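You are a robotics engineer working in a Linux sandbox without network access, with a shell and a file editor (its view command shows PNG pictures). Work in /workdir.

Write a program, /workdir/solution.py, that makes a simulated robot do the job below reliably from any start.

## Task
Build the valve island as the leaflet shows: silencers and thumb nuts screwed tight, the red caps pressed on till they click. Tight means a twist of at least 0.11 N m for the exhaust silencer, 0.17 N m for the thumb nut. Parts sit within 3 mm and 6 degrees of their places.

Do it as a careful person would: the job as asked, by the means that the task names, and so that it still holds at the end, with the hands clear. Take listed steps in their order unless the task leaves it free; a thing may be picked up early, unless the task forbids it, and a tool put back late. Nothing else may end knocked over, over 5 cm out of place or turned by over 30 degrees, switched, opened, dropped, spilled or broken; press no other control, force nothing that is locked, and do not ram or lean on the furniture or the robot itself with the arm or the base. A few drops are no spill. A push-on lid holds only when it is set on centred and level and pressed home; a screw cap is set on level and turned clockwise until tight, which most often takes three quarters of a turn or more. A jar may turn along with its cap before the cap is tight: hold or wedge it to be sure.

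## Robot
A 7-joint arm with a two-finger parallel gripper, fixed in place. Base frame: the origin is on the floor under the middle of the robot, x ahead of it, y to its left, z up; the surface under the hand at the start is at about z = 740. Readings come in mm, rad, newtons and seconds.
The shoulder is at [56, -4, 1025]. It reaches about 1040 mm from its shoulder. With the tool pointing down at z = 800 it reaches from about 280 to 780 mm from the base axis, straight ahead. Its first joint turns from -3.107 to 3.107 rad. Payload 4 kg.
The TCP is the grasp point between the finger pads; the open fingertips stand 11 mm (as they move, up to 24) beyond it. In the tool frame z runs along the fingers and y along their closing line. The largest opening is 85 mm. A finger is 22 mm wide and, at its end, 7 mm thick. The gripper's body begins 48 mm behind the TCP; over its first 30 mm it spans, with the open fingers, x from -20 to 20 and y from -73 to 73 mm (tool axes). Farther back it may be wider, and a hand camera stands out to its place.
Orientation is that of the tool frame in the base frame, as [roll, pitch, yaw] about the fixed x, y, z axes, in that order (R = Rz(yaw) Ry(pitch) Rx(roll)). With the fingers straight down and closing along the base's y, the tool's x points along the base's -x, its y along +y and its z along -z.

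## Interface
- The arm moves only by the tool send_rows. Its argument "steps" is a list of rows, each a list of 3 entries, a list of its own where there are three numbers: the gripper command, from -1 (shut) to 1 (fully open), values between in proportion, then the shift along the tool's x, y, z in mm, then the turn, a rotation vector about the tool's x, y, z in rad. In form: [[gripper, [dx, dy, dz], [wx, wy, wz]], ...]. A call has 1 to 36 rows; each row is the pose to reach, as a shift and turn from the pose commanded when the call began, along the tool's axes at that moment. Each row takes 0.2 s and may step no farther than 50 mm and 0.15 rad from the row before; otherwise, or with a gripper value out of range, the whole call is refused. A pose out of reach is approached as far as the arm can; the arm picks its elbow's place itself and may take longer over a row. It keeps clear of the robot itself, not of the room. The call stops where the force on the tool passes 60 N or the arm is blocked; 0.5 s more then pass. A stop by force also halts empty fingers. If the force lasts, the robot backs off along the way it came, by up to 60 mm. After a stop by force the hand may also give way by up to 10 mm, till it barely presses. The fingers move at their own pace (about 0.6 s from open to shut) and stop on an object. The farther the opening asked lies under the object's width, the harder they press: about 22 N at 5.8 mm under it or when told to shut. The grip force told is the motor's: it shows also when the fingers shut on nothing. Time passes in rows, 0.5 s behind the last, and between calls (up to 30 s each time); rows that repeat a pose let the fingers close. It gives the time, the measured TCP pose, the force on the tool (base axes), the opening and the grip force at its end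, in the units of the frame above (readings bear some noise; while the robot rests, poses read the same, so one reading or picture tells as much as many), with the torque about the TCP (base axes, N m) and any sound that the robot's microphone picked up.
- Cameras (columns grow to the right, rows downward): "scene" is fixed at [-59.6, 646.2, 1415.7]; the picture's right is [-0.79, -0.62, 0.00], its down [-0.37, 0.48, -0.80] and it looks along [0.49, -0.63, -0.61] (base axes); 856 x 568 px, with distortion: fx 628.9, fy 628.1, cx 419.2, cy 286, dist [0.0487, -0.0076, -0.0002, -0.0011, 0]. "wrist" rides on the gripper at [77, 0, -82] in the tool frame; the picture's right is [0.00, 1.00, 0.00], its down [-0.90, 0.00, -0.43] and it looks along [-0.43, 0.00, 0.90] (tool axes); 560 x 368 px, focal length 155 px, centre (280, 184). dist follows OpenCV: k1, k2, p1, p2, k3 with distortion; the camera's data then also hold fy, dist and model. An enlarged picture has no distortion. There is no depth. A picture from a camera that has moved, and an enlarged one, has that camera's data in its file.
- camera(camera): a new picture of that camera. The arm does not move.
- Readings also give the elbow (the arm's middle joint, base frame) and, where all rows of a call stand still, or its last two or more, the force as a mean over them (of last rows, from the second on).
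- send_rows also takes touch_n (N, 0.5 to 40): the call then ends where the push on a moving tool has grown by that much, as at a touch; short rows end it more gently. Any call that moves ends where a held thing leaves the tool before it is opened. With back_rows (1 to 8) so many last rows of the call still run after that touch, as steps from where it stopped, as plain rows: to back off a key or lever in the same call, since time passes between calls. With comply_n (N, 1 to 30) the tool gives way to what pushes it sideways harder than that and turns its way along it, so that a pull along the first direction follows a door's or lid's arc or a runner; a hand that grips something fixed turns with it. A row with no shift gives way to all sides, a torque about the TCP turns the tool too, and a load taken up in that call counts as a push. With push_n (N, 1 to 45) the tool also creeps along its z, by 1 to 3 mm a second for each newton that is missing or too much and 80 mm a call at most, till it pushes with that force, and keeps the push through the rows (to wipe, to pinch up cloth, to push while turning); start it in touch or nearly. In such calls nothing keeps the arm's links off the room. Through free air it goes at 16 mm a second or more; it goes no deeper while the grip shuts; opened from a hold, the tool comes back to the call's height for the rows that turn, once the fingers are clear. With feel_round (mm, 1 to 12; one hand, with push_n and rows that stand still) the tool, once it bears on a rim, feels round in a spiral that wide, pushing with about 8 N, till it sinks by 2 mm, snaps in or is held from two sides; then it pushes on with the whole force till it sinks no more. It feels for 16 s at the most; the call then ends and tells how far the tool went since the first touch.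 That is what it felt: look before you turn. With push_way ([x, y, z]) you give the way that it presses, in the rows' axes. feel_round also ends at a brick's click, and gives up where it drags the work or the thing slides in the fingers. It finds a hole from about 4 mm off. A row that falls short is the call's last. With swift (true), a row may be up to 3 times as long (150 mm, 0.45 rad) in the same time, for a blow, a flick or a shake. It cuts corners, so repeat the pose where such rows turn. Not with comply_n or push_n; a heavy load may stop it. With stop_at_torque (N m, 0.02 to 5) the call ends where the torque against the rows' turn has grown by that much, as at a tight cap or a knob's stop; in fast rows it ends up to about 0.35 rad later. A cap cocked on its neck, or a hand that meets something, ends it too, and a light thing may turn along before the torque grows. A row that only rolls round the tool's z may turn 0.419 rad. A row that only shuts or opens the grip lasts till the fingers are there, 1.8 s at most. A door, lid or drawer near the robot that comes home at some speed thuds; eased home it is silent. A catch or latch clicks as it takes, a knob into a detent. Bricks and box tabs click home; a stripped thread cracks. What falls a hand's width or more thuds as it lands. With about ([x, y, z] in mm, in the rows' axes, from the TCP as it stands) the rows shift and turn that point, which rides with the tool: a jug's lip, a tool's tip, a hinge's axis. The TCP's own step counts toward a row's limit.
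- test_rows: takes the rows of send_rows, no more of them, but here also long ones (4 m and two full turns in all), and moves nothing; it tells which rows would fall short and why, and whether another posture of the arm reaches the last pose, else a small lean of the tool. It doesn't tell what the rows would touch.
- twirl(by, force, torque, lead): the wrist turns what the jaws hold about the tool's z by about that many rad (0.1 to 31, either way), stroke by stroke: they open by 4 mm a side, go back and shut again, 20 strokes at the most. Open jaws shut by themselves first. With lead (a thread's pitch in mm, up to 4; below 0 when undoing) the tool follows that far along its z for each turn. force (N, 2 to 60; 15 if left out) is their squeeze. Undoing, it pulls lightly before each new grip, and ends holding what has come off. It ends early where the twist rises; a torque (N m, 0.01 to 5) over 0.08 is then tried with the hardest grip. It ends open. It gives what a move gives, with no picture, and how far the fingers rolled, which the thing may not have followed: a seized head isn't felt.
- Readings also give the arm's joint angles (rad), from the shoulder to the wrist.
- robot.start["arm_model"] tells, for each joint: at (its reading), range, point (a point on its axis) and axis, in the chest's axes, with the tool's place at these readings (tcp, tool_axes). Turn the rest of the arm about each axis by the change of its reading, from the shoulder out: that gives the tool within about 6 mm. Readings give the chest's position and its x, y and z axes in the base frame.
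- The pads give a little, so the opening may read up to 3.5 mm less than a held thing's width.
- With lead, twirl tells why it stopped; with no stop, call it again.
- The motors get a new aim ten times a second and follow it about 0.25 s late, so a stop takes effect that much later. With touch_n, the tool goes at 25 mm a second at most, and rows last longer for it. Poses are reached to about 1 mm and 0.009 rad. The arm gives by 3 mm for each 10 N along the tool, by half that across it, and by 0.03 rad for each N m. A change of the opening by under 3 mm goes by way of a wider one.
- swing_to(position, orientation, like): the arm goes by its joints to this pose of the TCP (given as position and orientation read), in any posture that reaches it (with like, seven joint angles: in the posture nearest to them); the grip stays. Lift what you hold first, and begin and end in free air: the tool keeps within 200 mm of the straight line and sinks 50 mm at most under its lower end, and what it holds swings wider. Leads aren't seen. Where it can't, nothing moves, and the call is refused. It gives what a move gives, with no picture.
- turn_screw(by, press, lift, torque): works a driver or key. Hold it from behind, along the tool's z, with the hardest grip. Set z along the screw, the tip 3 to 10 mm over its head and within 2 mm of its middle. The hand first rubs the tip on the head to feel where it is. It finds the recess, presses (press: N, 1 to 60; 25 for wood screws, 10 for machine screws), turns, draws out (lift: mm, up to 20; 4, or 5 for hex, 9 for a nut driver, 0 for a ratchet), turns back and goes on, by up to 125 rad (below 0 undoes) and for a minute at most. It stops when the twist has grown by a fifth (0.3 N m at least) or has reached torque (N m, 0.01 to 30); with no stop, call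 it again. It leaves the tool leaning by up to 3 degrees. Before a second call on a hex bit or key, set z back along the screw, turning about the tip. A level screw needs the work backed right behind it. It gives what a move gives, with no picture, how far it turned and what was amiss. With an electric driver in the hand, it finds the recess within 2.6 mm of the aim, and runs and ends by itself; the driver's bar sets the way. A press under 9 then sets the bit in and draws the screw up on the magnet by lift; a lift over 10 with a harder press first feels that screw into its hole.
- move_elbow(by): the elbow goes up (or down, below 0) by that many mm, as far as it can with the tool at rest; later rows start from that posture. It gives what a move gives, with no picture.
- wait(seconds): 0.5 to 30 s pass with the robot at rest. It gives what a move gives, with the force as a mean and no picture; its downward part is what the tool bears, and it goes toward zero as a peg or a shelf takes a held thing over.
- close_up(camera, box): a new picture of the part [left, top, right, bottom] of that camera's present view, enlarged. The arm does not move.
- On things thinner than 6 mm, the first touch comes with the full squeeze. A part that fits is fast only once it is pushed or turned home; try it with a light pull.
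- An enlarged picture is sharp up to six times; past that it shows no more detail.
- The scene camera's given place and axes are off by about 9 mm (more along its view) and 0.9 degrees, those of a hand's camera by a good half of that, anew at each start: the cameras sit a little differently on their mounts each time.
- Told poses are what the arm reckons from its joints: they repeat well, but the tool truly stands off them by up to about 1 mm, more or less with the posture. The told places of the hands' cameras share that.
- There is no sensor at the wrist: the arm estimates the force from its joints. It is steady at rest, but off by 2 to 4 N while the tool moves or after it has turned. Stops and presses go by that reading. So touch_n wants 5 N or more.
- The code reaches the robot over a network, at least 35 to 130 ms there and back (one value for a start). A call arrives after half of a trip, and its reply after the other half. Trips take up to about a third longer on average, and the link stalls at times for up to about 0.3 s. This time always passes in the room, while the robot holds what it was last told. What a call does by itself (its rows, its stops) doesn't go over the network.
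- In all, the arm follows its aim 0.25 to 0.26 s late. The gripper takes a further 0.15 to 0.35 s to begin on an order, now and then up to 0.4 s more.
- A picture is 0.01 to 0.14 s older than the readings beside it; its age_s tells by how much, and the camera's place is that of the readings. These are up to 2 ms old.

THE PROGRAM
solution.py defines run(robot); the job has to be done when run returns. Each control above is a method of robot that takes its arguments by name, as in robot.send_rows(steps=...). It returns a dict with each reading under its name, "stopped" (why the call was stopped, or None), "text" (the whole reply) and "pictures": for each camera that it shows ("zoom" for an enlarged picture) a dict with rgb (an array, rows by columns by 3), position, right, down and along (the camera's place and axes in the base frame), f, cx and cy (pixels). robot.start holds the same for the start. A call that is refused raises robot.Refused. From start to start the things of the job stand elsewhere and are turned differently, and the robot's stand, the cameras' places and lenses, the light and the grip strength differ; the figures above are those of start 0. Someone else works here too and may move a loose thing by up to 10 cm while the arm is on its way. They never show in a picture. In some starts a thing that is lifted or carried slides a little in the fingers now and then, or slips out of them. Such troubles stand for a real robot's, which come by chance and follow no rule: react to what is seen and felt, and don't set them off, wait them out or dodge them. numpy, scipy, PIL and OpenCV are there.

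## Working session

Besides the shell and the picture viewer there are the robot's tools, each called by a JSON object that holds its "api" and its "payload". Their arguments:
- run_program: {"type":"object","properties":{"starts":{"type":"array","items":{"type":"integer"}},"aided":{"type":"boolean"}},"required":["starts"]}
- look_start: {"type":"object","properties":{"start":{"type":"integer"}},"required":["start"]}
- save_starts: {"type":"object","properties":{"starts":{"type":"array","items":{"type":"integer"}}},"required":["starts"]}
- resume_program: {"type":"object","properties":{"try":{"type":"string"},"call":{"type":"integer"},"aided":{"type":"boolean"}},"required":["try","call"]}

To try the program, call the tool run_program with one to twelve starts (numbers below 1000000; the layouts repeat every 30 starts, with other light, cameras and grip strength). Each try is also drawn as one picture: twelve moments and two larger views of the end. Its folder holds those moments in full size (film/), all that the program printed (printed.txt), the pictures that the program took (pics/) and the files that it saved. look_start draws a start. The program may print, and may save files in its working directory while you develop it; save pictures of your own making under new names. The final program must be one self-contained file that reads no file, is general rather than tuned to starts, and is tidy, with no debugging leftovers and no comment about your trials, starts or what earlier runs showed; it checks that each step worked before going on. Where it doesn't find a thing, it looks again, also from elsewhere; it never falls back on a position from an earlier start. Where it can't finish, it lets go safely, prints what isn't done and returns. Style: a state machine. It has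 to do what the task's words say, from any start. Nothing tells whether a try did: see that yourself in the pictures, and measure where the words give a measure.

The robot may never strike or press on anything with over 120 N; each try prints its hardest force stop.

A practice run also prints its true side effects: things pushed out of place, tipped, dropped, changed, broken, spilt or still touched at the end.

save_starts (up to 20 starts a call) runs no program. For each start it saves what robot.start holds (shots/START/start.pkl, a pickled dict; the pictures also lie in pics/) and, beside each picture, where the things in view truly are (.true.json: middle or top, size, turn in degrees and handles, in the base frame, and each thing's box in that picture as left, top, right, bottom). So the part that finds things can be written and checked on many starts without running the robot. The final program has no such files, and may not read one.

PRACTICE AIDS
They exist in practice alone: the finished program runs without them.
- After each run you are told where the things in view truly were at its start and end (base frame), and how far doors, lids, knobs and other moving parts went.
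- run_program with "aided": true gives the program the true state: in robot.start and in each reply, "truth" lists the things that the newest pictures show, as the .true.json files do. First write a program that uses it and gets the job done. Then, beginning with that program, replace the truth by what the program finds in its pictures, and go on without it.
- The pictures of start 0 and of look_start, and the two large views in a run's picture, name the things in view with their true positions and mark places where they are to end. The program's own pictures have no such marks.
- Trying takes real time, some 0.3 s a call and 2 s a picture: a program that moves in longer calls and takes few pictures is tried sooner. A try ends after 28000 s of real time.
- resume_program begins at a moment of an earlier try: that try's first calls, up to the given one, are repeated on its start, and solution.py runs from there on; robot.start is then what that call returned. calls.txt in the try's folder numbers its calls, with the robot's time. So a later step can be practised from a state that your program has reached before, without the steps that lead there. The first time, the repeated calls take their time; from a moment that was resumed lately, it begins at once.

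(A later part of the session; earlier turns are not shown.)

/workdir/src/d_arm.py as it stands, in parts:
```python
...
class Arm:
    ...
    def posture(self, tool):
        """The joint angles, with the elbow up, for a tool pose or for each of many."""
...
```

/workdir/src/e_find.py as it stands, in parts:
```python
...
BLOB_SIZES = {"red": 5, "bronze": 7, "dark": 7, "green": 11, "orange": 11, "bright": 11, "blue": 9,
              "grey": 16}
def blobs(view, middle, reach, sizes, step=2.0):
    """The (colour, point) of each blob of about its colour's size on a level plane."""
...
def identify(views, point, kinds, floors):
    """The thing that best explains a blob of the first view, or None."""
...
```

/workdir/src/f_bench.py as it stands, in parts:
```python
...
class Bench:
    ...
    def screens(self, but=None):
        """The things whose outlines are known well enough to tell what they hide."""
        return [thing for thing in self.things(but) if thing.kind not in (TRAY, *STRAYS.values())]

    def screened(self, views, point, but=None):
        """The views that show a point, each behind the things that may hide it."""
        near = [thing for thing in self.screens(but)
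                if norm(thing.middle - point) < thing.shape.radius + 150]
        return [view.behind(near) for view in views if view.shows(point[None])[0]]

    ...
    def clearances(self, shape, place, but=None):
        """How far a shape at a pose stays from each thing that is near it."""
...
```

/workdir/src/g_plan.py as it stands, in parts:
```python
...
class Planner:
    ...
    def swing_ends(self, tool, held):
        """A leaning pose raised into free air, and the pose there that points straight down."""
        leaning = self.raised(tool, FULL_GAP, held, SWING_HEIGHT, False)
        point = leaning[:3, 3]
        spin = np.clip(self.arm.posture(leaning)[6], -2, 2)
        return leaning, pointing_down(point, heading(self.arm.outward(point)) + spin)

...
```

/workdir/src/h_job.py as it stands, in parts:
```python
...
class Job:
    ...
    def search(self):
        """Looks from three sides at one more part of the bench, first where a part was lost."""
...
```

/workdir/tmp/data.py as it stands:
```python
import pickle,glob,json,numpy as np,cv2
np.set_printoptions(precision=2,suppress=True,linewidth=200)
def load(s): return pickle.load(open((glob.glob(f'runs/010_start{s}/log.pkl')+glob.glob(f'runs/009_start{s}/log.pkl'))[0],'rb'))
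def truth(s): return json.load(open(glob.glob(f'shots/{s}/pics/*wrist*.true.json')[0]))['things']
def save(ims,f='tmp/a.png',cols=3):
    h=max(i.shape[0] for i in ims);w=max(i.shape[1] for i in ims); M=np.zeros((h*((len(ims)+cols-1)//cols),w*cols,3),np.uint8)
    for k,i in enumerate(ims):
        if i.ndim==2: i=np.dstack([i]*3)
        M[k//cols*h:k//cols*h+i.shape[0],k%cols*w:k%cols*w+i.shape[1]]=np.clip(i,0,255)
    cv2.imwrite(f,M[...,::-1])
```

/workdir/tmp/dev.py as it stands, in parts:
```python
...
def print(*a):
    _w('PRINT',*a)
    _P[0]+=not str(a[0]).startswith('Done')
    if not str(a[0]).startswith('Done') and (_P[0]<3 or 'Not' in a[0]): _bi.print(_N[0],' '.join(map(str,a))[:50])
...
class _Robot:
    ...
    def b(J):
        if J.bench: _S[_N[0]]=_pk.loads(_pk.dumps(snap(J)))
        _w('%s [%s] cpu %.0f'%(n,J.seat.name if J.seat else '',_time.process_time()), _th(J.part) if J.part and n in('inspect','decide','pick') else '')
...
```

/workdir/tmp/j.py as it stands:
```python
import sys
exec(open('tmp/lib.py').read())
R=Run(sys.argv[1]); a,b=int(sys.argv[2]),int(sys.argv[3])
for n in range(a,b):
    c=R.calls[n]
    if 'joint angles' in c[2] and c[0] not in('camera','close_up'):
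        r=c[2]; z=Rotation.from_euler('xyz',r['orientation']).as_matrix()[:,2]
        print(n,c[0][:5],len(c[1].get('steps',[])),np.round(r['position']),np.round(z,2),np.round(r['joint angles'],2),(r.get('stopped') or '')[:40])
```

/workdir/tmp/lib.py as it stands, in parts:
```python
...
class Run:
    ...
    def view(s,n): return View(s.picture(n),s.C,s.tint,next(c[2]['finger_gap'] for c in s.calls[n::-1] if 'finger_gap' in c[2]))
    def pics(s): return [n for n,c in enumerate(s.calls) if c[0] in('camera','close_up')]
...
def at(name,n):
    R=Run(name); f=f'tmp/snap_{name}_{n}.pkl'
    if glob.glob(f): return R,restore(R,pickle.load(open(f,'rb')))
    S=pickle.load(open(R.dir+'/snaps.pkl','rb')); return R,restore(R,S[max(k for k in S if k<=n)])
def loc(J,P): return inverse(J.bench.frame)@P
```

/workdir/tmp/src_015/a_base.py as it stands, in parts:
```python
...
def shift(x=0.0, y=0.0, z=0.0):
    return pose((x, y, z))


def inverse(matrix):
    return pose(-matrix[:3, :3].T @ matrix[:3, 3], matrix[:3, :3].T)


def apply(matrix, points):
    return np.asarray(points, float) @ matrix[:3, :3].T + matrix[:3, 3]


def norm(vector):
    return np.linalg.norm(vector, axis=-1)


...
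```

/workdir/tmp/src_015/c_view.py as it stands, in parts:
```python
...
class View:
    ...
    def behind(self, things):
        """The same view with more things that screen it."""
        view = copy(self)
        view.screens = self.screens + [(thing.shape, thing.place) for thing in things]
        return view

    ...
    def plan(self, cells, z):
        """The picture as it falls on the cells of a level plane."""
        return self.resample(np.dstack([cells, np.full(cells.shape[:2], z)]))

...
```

View /workdir/tmp/a.png

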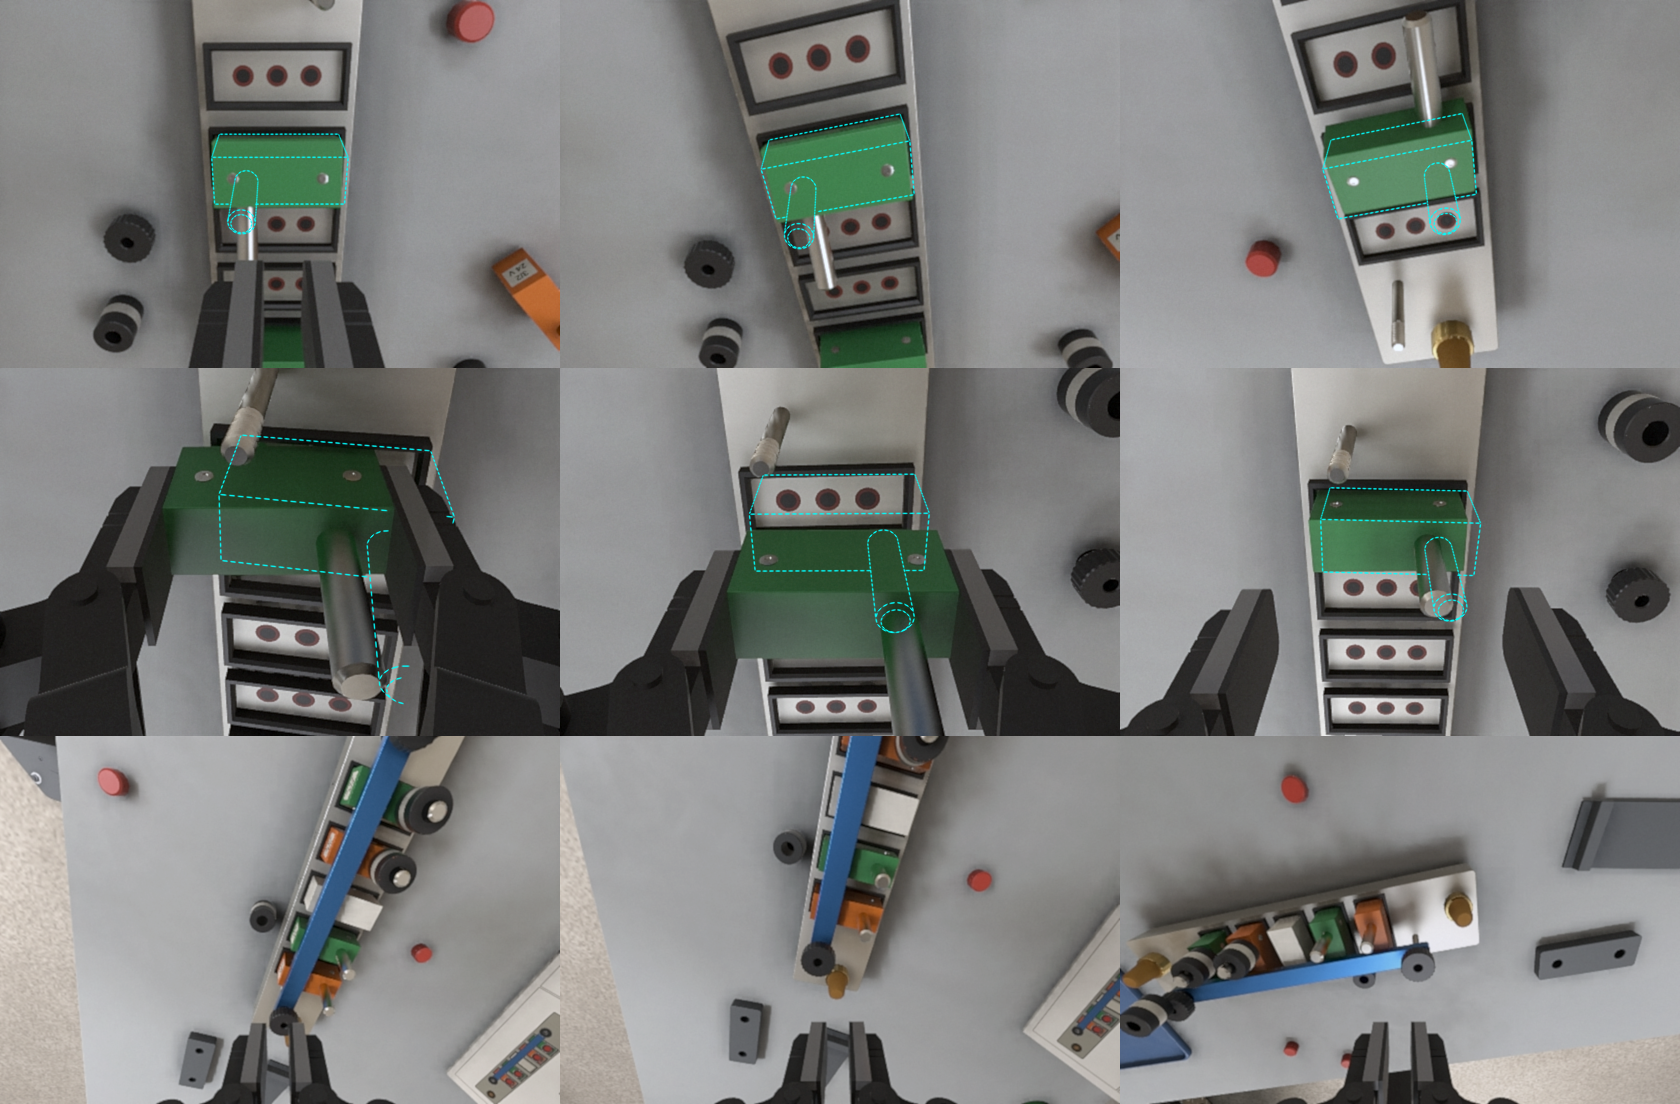

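```bash
cd /workdir; for d in runs/01[457]*; do echo -n "${d#runs/} "; grep -h '^  SEAT ' $d/trace.txt | python3 -c "
import sys,re,numpy as np
v=[np.hypot(*map(float,re.search(r'\[(.*)\]',l)[1].split(','))) for l in sys.stdin]; v=[x for x in v if x>0]; print('%.1f/%.1f;'%(np.median(v),max(v)) if v else '',end=' ')"; done; echo; grep -h '^  SEAT .* 0\.[4-9]\|^  SEAT .*1.00$\|INJECT' runs/017_start15/trace.txt | tr '\n' ' ' | tr -s ' '; echo; python3 tmp/j.py 017_start15 364 371; python3 - <<'E'
exec(open('tmp/lib.py').read())
R,J=at('017_start15',367); L=[c for c in R.log if c[0]=='swing_to'][-1]; print(L[1],str(L[2])[:200]); T=shift(z=30)@J.held.goal@J.held.hold; print(J.arm.posture(T).round(2),[J.arm.posture(x).round(2) for x in J.plan.swing_ends(T,J.held)])
R,J=at('017_start16',544); b=J.bench
for k in [k for k in R.pics() if 544<=k<=561][:2]:
    v=R.view(k); p=b.at(42,-53,12); pl=b.at(39,-47,5)
    B=[(c,np.round(apply(inverse(b.frame),q)).tolist()) for c,q in blobs(v.behind(b.screens()),pl,240,BLOB_SIZES) if norm((q-p)[:2])<50]; print(k,B)
    t=b.identify('dark',p,b.screened([v],p)); print(t.kind.name,t.mark,np.round(loc(J,t.place)[:3,3]),t.place[2,2], b.clearances(t.shape,t.place).min())
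E
```

```text
014_start0 0.3/1.0; 014_start10 0.4/0.8; 014_start11 0.3/0.7; 014_start12 0.5/1.0; 014_start2 0.1/0.4; 014_start3 0.3/1.2; 014_start6 0.6/1.1; 014_start7 0.5/1.1; 014_start8 0.5/0.9; 014_start9 0.4/1.0; 015_start1 0.3/0.5; 015_start11 0.2/0.4; 015_start13 0.2/0.6; 015_start14 0.5/0.6; 015_start15  015_start16 0.4/0.6; 015_start17 0.5/0.7; 015_start18 0.5/1.0; 015_start2 0.4/1.0; 015_start4 0.3/0.6; 015_start5 0.5/0.8; 015_start8 0.3/0.4; 017_start1 0.5/0.6; 017_start13 0.4/0.7; 017_start14 0.4/0.5; 017_start15 2.0/2.1; 017_start16 0.4/0.8; 017_start17 0.5/0.8; 017_start19 0.5/1.2; 017_start2 0.9/1.9; 017_start4 0.3/1.1; 017_start8 0.5/0.9; 
INJECT silencer in port 1 [-140.0, 8.0, 83.0] SEAT silencer [-0.02, 0.47] 1.00 INJECT silencer in port 2 [140.0, 9.0, 66.0] INJECT green valve in pocket 1 [-70.0, 0.0, 67.0] SEAT green valve [0.35, -2.01] 0.49 SEAT green valve [-0.11, -2.13] 0.51 INJECT green valve in pocket 4 [24.0, -20.0, 80.0] SEAT green valve [-0.17, -2.05] 1.00 SEAT green valve [-0.25, -1.99] 1.00 
364 send_ 10 [394. 341. 765.] [-0.4   0.13 -0.91] [ 0.6   0.93  0.03  1.48 -0.41  1.07 -0.64] 
366 send_ 1 [394. 341. 765.] [-0.4   0.14 -0.91] [ 0.59  0.92  0.03  1.48 -0.42  1.06 -0.64] 
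368 send_ 16 [368. 308. 961.] [ 0. -0. -1.] [ 0.63  0.39 -0.21  1.66  0.09  1.1   0.22] 
369 send_ 2 [368. 307. 991.] [-0. -0. -1.] [ 0.63  0.36 -0.21  1.6   0.08  1.19  0.23] 
370 send_ 5 [362. 315. 960.] [ 0. -0. -1.] [ 0.74  0.39 -0.1   1.66  0.04  1.09 -0.32] 
{'position': [342.46570002351655, 335.6341329880259, 960.6933975797651], 'like': [0.18676208257945223, 1.0656694769970683, -0.0, 2.2871326042557283, 1.3443496613259398, -1.1724948199780754, 0.2273634598759351], 'orientation': [-3.141592653589792, -1.1344640137963145, 1.623613980681729]} it found no way there; nothing moved
[ 1.47  1.07  0.    2.32 -1.29 -1.19 -0.27] [array([ 1.47,  0.5 ,  0.  ,  2.36, -1.54, -1.11,  0.31]), array([ 0.79,  0.38, -0.  ,  1.67,  0.  ,  1.09,  0.31])]
546 [('dark', [45.0, -44.0, -26.0]), ('grey', [46.0, -43.0, -26.0])]
coil 0.7711854748488722 [ 42. -53. -31.] 1.0 8.69344525546442
548 [('dark', [45.0, -47.0, -26.0]), ('grey', [42.0, -47.0, -26.0])]
thumb nut 0.5830865559870915 [ 44. -53. -31.] 1.0 7.710363626257092
```

```bash
cd /workdir; ls; wc -l src/*; cat build.sh; cat src/a_base.py src/b_shapes.py
```

```text
__pycache__
build.sh
exp_base.py
mont.py
pics
runs
shots
solution.py
src
start0
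tmp
    97 src/a_base.py
   232 src/b_shapes.py
   276 src/c_view.py
   209 src/d_arm.py
   260 src/e_find.py
   167 src/f_bench.py
   277 src/g_plan.py
   590 src/h_job.py
  2108 total
#!/bin/bash
cd /workdir; cat src/[a-z]_*.py > solution.py
[ -n "$1" ] && cat tmp/dev.py >> solution.py
[ "$1" = inject ] && cat tmp/inject.py >> solution.py
python3 -m py_compile solution.py && wc -l solution.py
"""Builds the valve island that the leaflet shows.

The hand camera is calibrated on the manifold, the bench is surveyed, and a state machine
takes each part through: find, pick, (set down nearer or upright), fit, check.
Lengths are in mm and angles in rad; poses are 4 x 4 matrices in the base frame.
"""
import re
from copy import copy
from functools import lru_cache
from itertools import product

import cv2
import numpy as np
from numpy.lib.stride_tricks import sliding_window_view
from scipy.optimize import least_squares
from scipy.spatial import ConvexHull
from scipy.spatial.transform import Rotation


class Trouble(Exception):
    """A step did not go as planned; the state machine decides what follows."""


# ---------------------------------------------------------------- geometry

X, Y, Z = np.eye(3)


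def pose(position=(0, 0, 0), rotation=None):
    matrix = np.eye(4)
    matrix[:3, 3] = position
    if rotation is not None:
        matrix[:3, :3] = rotation
    return matrix


def rot(vector):
    return Rotation.from_rotvec(vector).as_matrix()


def rotvec(matrix):
    return Rotation.from_matrix(matrix[:3, :3]).as_rotvec()


def turn(vector):
    return pose(rotation=rot(vector))


def shift(x=0.0, y=0.0, z=0.0):
    return pose((x, y, z))


def inverse(matrix):
    return pose(-matrix[:3, :3].T @ matrix[:3, 3], matrix[:3, :3].T)


def apply(matrix, points):
    return np.asarray(points, float) @ matrix[:3, :3].T + matrix[:3, 3]


def norm(vector):
    return np.linalg.norm(vector, axis=-1)


def unit(vector):
    return vector / np.maximum(norm(vector)[..., None], 1e-12)


def wrap(angle):
    return (angle + np.pi) % (2 * np.pi) - np.pi


def heading(vector):
    return np.arctan2(vector[1], vector[0])


def ramp(value, low, high):
    """0 at low, 1 at high, in proportion between them."""
    return np.clip((value - low) / (high - low), 0, 1)


DOWN = turn(np.pi * X)


def pointing_down(position, yaw, lean=(0, 0, 0)):
    """A tool pose with the fingers down, then leant by a level rotation vector."""
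    return pose(position) @ turn(lean) @ turn(yaw * Z) @ DOWN


def bend(first, second):
    """The shortest rotation vector that takes one unit vector to another."""
    axis = np.cross(first, second)
    if norm(axis) < 1e-6:
        return np.pi * (first @ second < 0) * unit(np.cross(first, (0.0, 1.0, 0.0)))
    return unit(axis) * np.arctan2(norm(axis), first @ second)


# ---------------------------------------------------------------- shapes


class Solid:
    """A convex piece of a shape. A plain piece does not have the shape's colour."""

    def __init__(self, corners, plain=False):
        self.corners, self.plain = np.array(corners, float), plain
        self.hull = ConvexHull(self.corners)
        self.planes = np.unique(self.hull.equations.round(5), axis=0)

    def edges(self):
        """Each edge with the normals of the faces on its two sides."""
        for face, neighbours in enumerate(self.hull.neighbors):
            for k, other in enumerate(neighbours):
                sides = self.hull.equations[[face, other], :3]
                if other > face and sides[0] @ sides[1] < 0.9999:
                    yield *self.corners[np.delete(self.hull.simplices[face], k)], sides


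def box(xs, ys, zs, plain=False):
    return Solid(list(product(xs, ys, zs)), plain)


def lathe(*profile, at=(0, 0), plain=False, sides=24):
    """A round piece from its (radius, height) profile."""
    angles = np.arange(sides) * 2 * np.pi / sides
    circle = np.c_[np.cos(angles), np.sin(angles)] * np.pi / sides / np.sin(np.pi / sides)
    return Solid([(*(at + r * c), z) for r, z in profile for c in circle], plain)


def spot(radius, z, at=(0, 0), plain=True):
    """A round mark or the mouth of a hole on a level face."""
    return lathe((radius, z - 0.08), (radius, z + 0.08), at=at, plain=plain, sides=16)


class Shape:
    """A rigid body made of convex solids, with points along their edges."""

    def __init__(self, *solids, spacing=2.0):
        self.solids = solids
        self.planes = np.vstack([solid.planes for solid in solids])
        self.firsts = np.cumsum([0] + [len(solid.planes) for solid in solids[:-1]])
        self.plain = np.array([solid.plain for solid in solids])
        self.corners = np.vstack([solid.corners for solid in solids])
        self.middle = (self.corners.min(0) + self.corners.max(0)) / 2
        self.half = self.corners.max(0) - self.middle
        self.radius = norm(self.corners - self.middle).max()
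        points, steps, sides, shares = [], [], [], []
        for start, end, normals in (edge for solid in solids for edge in solid.edges()):
            count = int(np.ceil(norm(end - start) / spacing))
            points += [start + (end - start) * (k + 0.5) / count for k in range(count)]
            steps += [(end - start) / count] * count
            sides += [normals] * count
            shares += [min(45 / norm(end - start), 1)] * count  # long edges must not outvote short
        self.points, self.steps = np.array(points), np.array(steps)
        self.sides, self.shares = np.array(sides), np.array(shares)
        self.sharp = np.sum(self.sides[:, 0] * self.sides[:, 1], axis=1) < 0.85

    def heights(self, place):
        """The lowest and the highest z of the shape at a pose."""
        z = self.corners @ place[2, :3] + place[2, 3]
        return z.min(), z.max()

    def distance(self, points):
        """How far points lie outside the shape at least; below 0 inside."""
        heights = points @ self.planes[:, :3].T + self.planes[:, 3]
        return np.maximum.reduceat(heights, self.firsts, axis=1).min(axis=1)

    def cast(self, eye, points, grow=-0.02):
        """The first solid on each ray from the eye, and its range (1 at the point itself)."""
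        rate = (points - eye) @ self.planes[:, :3].T + 1e-9
        reach = (grow - self.planes[:, :3] @ eye - self.planes[:, 3]) / rate
        enter = np.maximum.reduceat(np.where(rate < 0, reach, 0), self.firsts, axis=1)
        leave = np.minimum.reduceat(np.where(rate > 0, reach, np.inf), self.firsts, axis=1)
        enter[enter >= leave] = np.inf
        return enter.argmin(axis=1), enter.min(axis=1)

    def outline(self, eye):
        """The edge points in sight of an eye, and which of them lie on a silhouette."""
        facing = np.einsum("nsk,nk->ns", self.sides, eye - self.points) > 0
        rim = facing[:, 0] != facing[:, 1]
        index = np.flatnonzero(rim | (facing[:, 0] & self.sharp))
        index = index[self.cast(eye, self.points[index])[1] >= 1]
        return index, rim[index]

    def rests(self):
        """The poses in which the shape lies still on a level surface."""
        volumes = [solid.hull.volume for solid in self.solids]
        weight = np.average([s.corners.mean(0) for s in self.solids], axis=0, weights=volumes)
        hull = Shape(Solid(self.corners), spacing=1e3)
        for *normal, offset in hull.planes:
            normal = unit(np.array(normal))
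            foot = weight - normal * (normal @ weight + offset - 0.01)
            if hull.distance(foot[None])[0] < 0.011:
                rest = turn(bend(normal, -Z))
                yield shift(*-apply(rest, self.middle)[:2], -offset) @ rest


class Kind:
    """A sort of thing: its shape (standing on its foot), its colour and how it can lie."""

    def __init__(self, name, colour, shape, round_=False, twins=(), loose=True):
        self.name, self.colour, self.shape = name, colour, shape
        self.round, self.loose = round_, loose
        self.twins = [np.eye(4)] + [pose(shape.middle) @ turn(np.pi * axis) @ pose(-shape.middle)
                                    for axis in twins]
        self.rests = [np.eye(4)]
        for rest in shape.rests() if loose else ():
            if not any(self.lie_alike(rest @ twin, known)
                       for twin in self.twins for known in self.rests):
                self.rests.append(rest)

    def lie_alike(self, first, second):
        return norm((first[2, :3] - second[2, :3])[2 * self.round:]) < 0.15

    def yaws(self, rest):
        """The turns about the vertical in which a rest looks different."""
        if self.round and abs(rest[2, 2]) > 0.99:
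            return [0.0]
        half = any(norm((rest @ twin)[2, :3] - rest[2, :3]) < 0.1 for twin in self.twins[1:])
        count = int(max(self.shape.radius * 1.1, 16))
        return np.arange(0, np.pi if half else 2 * np.pi, np.pi / (count // 2))


class Thing:
    """A kind of thing at a pose, with the mark that it earned when it was seen there."""

    def __init__(self, kind, place, mark=1.0):
        self.kind, self.shape, self.mark = kind, kind.shape, mark
        self.place = max((place @ twin for twin in kind.twins), key=lambda p: round(p[2, 2], 3))

    @property
    def upright(self):
        return self.place[2, 2] > 0.95

    @property
    def middle(self):
        return apply(self.place, self.shape.middle)



STEM = np.array([0.0, 13.0, 62.0])
POCKETS = [-70.0, -35.0, 0.0, 35.0, 70.0]
PORTS = [(-140.0, 8.0), (140.0, 8.0)]
STUDS = [(-101.0, -14.0), (101.0, -14.0)]
STUD_TOP = 44.0
MANIFOLD_HEIGHT = 31.0
POCKET_DEPTH = 6.0
TRAY_FLOOR = 4.0
BAR_REST = 16.0

BODY = box((-10, 10), (-26, 26), (0, 28))
VALVE = Shape(BODY, lathe((4.5, 28), (4.5, 60.8), (3.4, 62), at=STEM[:2], plain=True, sides=16))
GREEN = Kind("green valve", "green", VALVE)
ORANGE = Kind("orange valve", "orange", VALVE)
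BLOCK = Kind("blanking block", "bright", Shape(BODY), twins=(X, Y, Z))
SILENCER = Kind("silencer", "bronze", round_=True, shape=Shape(
    lathe((3.8, 0), (4.5, 1), (4.5, 8.4), sides=16), lathe((11.1, 8.4), (11.1, 19.7)),
    lathe((8.9, 19.7), (7.1, 39.8), (5, 42))))
NUT = Kind("thumb nut", "dark", round_=True, shape=Shape(
    lathe((6.6, 0), (6.6, 8.4)), lathe((12.6, 8.4), (12.6, 17.8)), spot(3.8, 17.8, plain=False),
    spot(3.8, 0, plain=False)))
COIL = Kind("coil", "dark", round_=True, twins=(X,), shape=Shape(
    lathe((11.5, 0), (11.5, 8.6)), lathe((11.5, 8.6), (11.5, 15.9), plain=True),
    lathe((11.5, 15.9), (11.5, 24.6)), spot(5, 24.6, plain=False), spot(5, 0, plain=False)))
CAP = Kind("red cap", "red", round_=True, shape=Shape(
    lathe((8.5, 0), (8.5, 11.5), (7, 13)), spot(4.8, 0, plain=False)))
BAR = Kind("clamp bar", "blue", twins=(X, Y, Z), shape=Shape(
    box((-112, 112), (-8, 8), (0, 8)),
    *[spot(3.6, z, (x, 0)) for x, _ in STUDS for z in (0, 8)], spacing=4))
PARTS = [SILENCER, GREEN, ORANGE, BLOCK, BAR, NUT, COIL, CAP]

RINGS = Shape(*[spot(4.4, 0, (x, y)) for x in POCKETS for y in (-14, 0, 14)], spacing=3)
MANIFOLD = Kind("manifold", None, loose=False, shape=Shape(
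    box((-157, 157), (-32.5, 32.5), (-MANIFOLD_HEIGHT, 0)),
    box((-83.5, 83.5), (-29.7, 29.7), (0, POCKET_DEPTH)), box((-175, -157), (-10, 10), (-26, -5)),
    *[lathe((3, 0), (3, STUD_TOP), at=at, sides=8) for at in STUDS], spacing=6))
TRAY = Kind("tray", "slate", loose=False, twins=(Z,), shape=Shape(
    box((-120, 120), (-145, 145), (0, TRAY_FLOOR)),
    *[box((115 * s, 120 * s), (-145, 145), (0, 10)) for s in (-1, 1)],
    *[box((-120, 120), (140 * s, 145 * s), (0, 10)) for s in (-1, 1)], spacing=10))
TRAY_OUTLINE = Kind("tray", "slate", loose=False, twins=(Z,), shape=Shape(
    box((-120, 120), (-145, 145), (0, 9)), spacing=10))
BIN = Kind("bin", "yellow", loose=False, shape=Shape(Solid(
    [(x, y, z) for x in (-75, 75) for y, z in ((0, 0), (0, 60), (55, 125), (230, 125), (230, 0))]),
    spacing=10))
LEAFLET = Kind("leaflet", "bright", loose=False, shape=Shape(Solid(
    [(x, y, z) for x in (-210, 210) for y, z in ((0, 0), (4, 0), (153, 264), (157, 264))]),
    spacing=10))
HOLDER = Kind("holder", "grey", loose=False, twins=(Z,), shape=Shape(
    box((-47, 47), (-17.5, 17.5), (0, 12)),
    *[spot(5, 12, (x, 0), plain=False) for x in (-30, 30)], spacing=4))
REST = Kind("bar rest", "dark", loose=False, twins=(Z,), shape=Shape(
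    box((-72, 72), (-27, 27), (0, 4)),
    *[box((55 * s, 65 * s), (-27, 27), (4, BAR_REST)) for s in (-1, 1)], spacing=4))
STRAYS = {colour: Kind("unknown thing", colour, loose=False, shape=Shape(
    lathe((radius, 0), (radius, height), sides=8), spacing=8))
    for colour, radius, height in (("red", 10, 20), ("bronze", 14, 42), ("green", 24, 45),
                                   ("orange", 24, 45), ("blue", 30, 70))}


def fingertip(gap):
    """How far the fingertips stand beyond the TCP at an opening."""
    return np.sqrt(57.15 ** 2 - (gap / 2 - 5.3) ** 2) - 32.85


@lru_cache(maxsize=None)
def hand_shape(gap, whole=True):
    """The gripper in the tool frame; the whole of it has the camera and the wrist too."""
    tip, inner = fingertip(gap), gap / 2
    knee = np.array([np.interp(gap, (0, 30, 85), way) for way in ((63, 68, 71), (-63, -69, -87))])
    solids = [Solid([(x, side * y, z) for x, side in product((-20, 20), (-1, 1))
                     for y, z in ((24, -48), (43, -72), (40, -100))])]
    if whole:
        solids += [lathe((39, -330), (39, -100), sides=10), box((-54, -31), (-16, 16), (-121, -82)),
                   box((64, 97), (-22, 22), (-114, -84)), box((32, 73), (-45, 45), (-164, -138))]
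    for side in (-1, 1):
        def piece(half_width, *section):
            return Solid([(x, side * y, z) for x in (-half_width, half_width) for y, z in section])
        solids += [
            piece(11, (inner, tip), (inner + 7.5, tip), (inner, tip - 37.5),
                  (inner + 7.5, tip - 37.5)),
            piece(7, (inner + 7.5, tip - 6.5), (inner + 12, tip - 6.5), (inner + 14.5, tip - 37),
                  (inner + 7.5, tip - 37)),
            piece(19.5, (inner, tip - 38), (inner + 14, tip - 38), (inner + 16, tip - 48),
                  (22, -82), (6, -76)),
            piece(12.5, (inner + 10, tip - 37), (inner + 27, tip - 38), (inner + 33, tip - 47),
                  knee, knee - 7, (30, -90))]
    return Shape(*solids, spacing=7)
```

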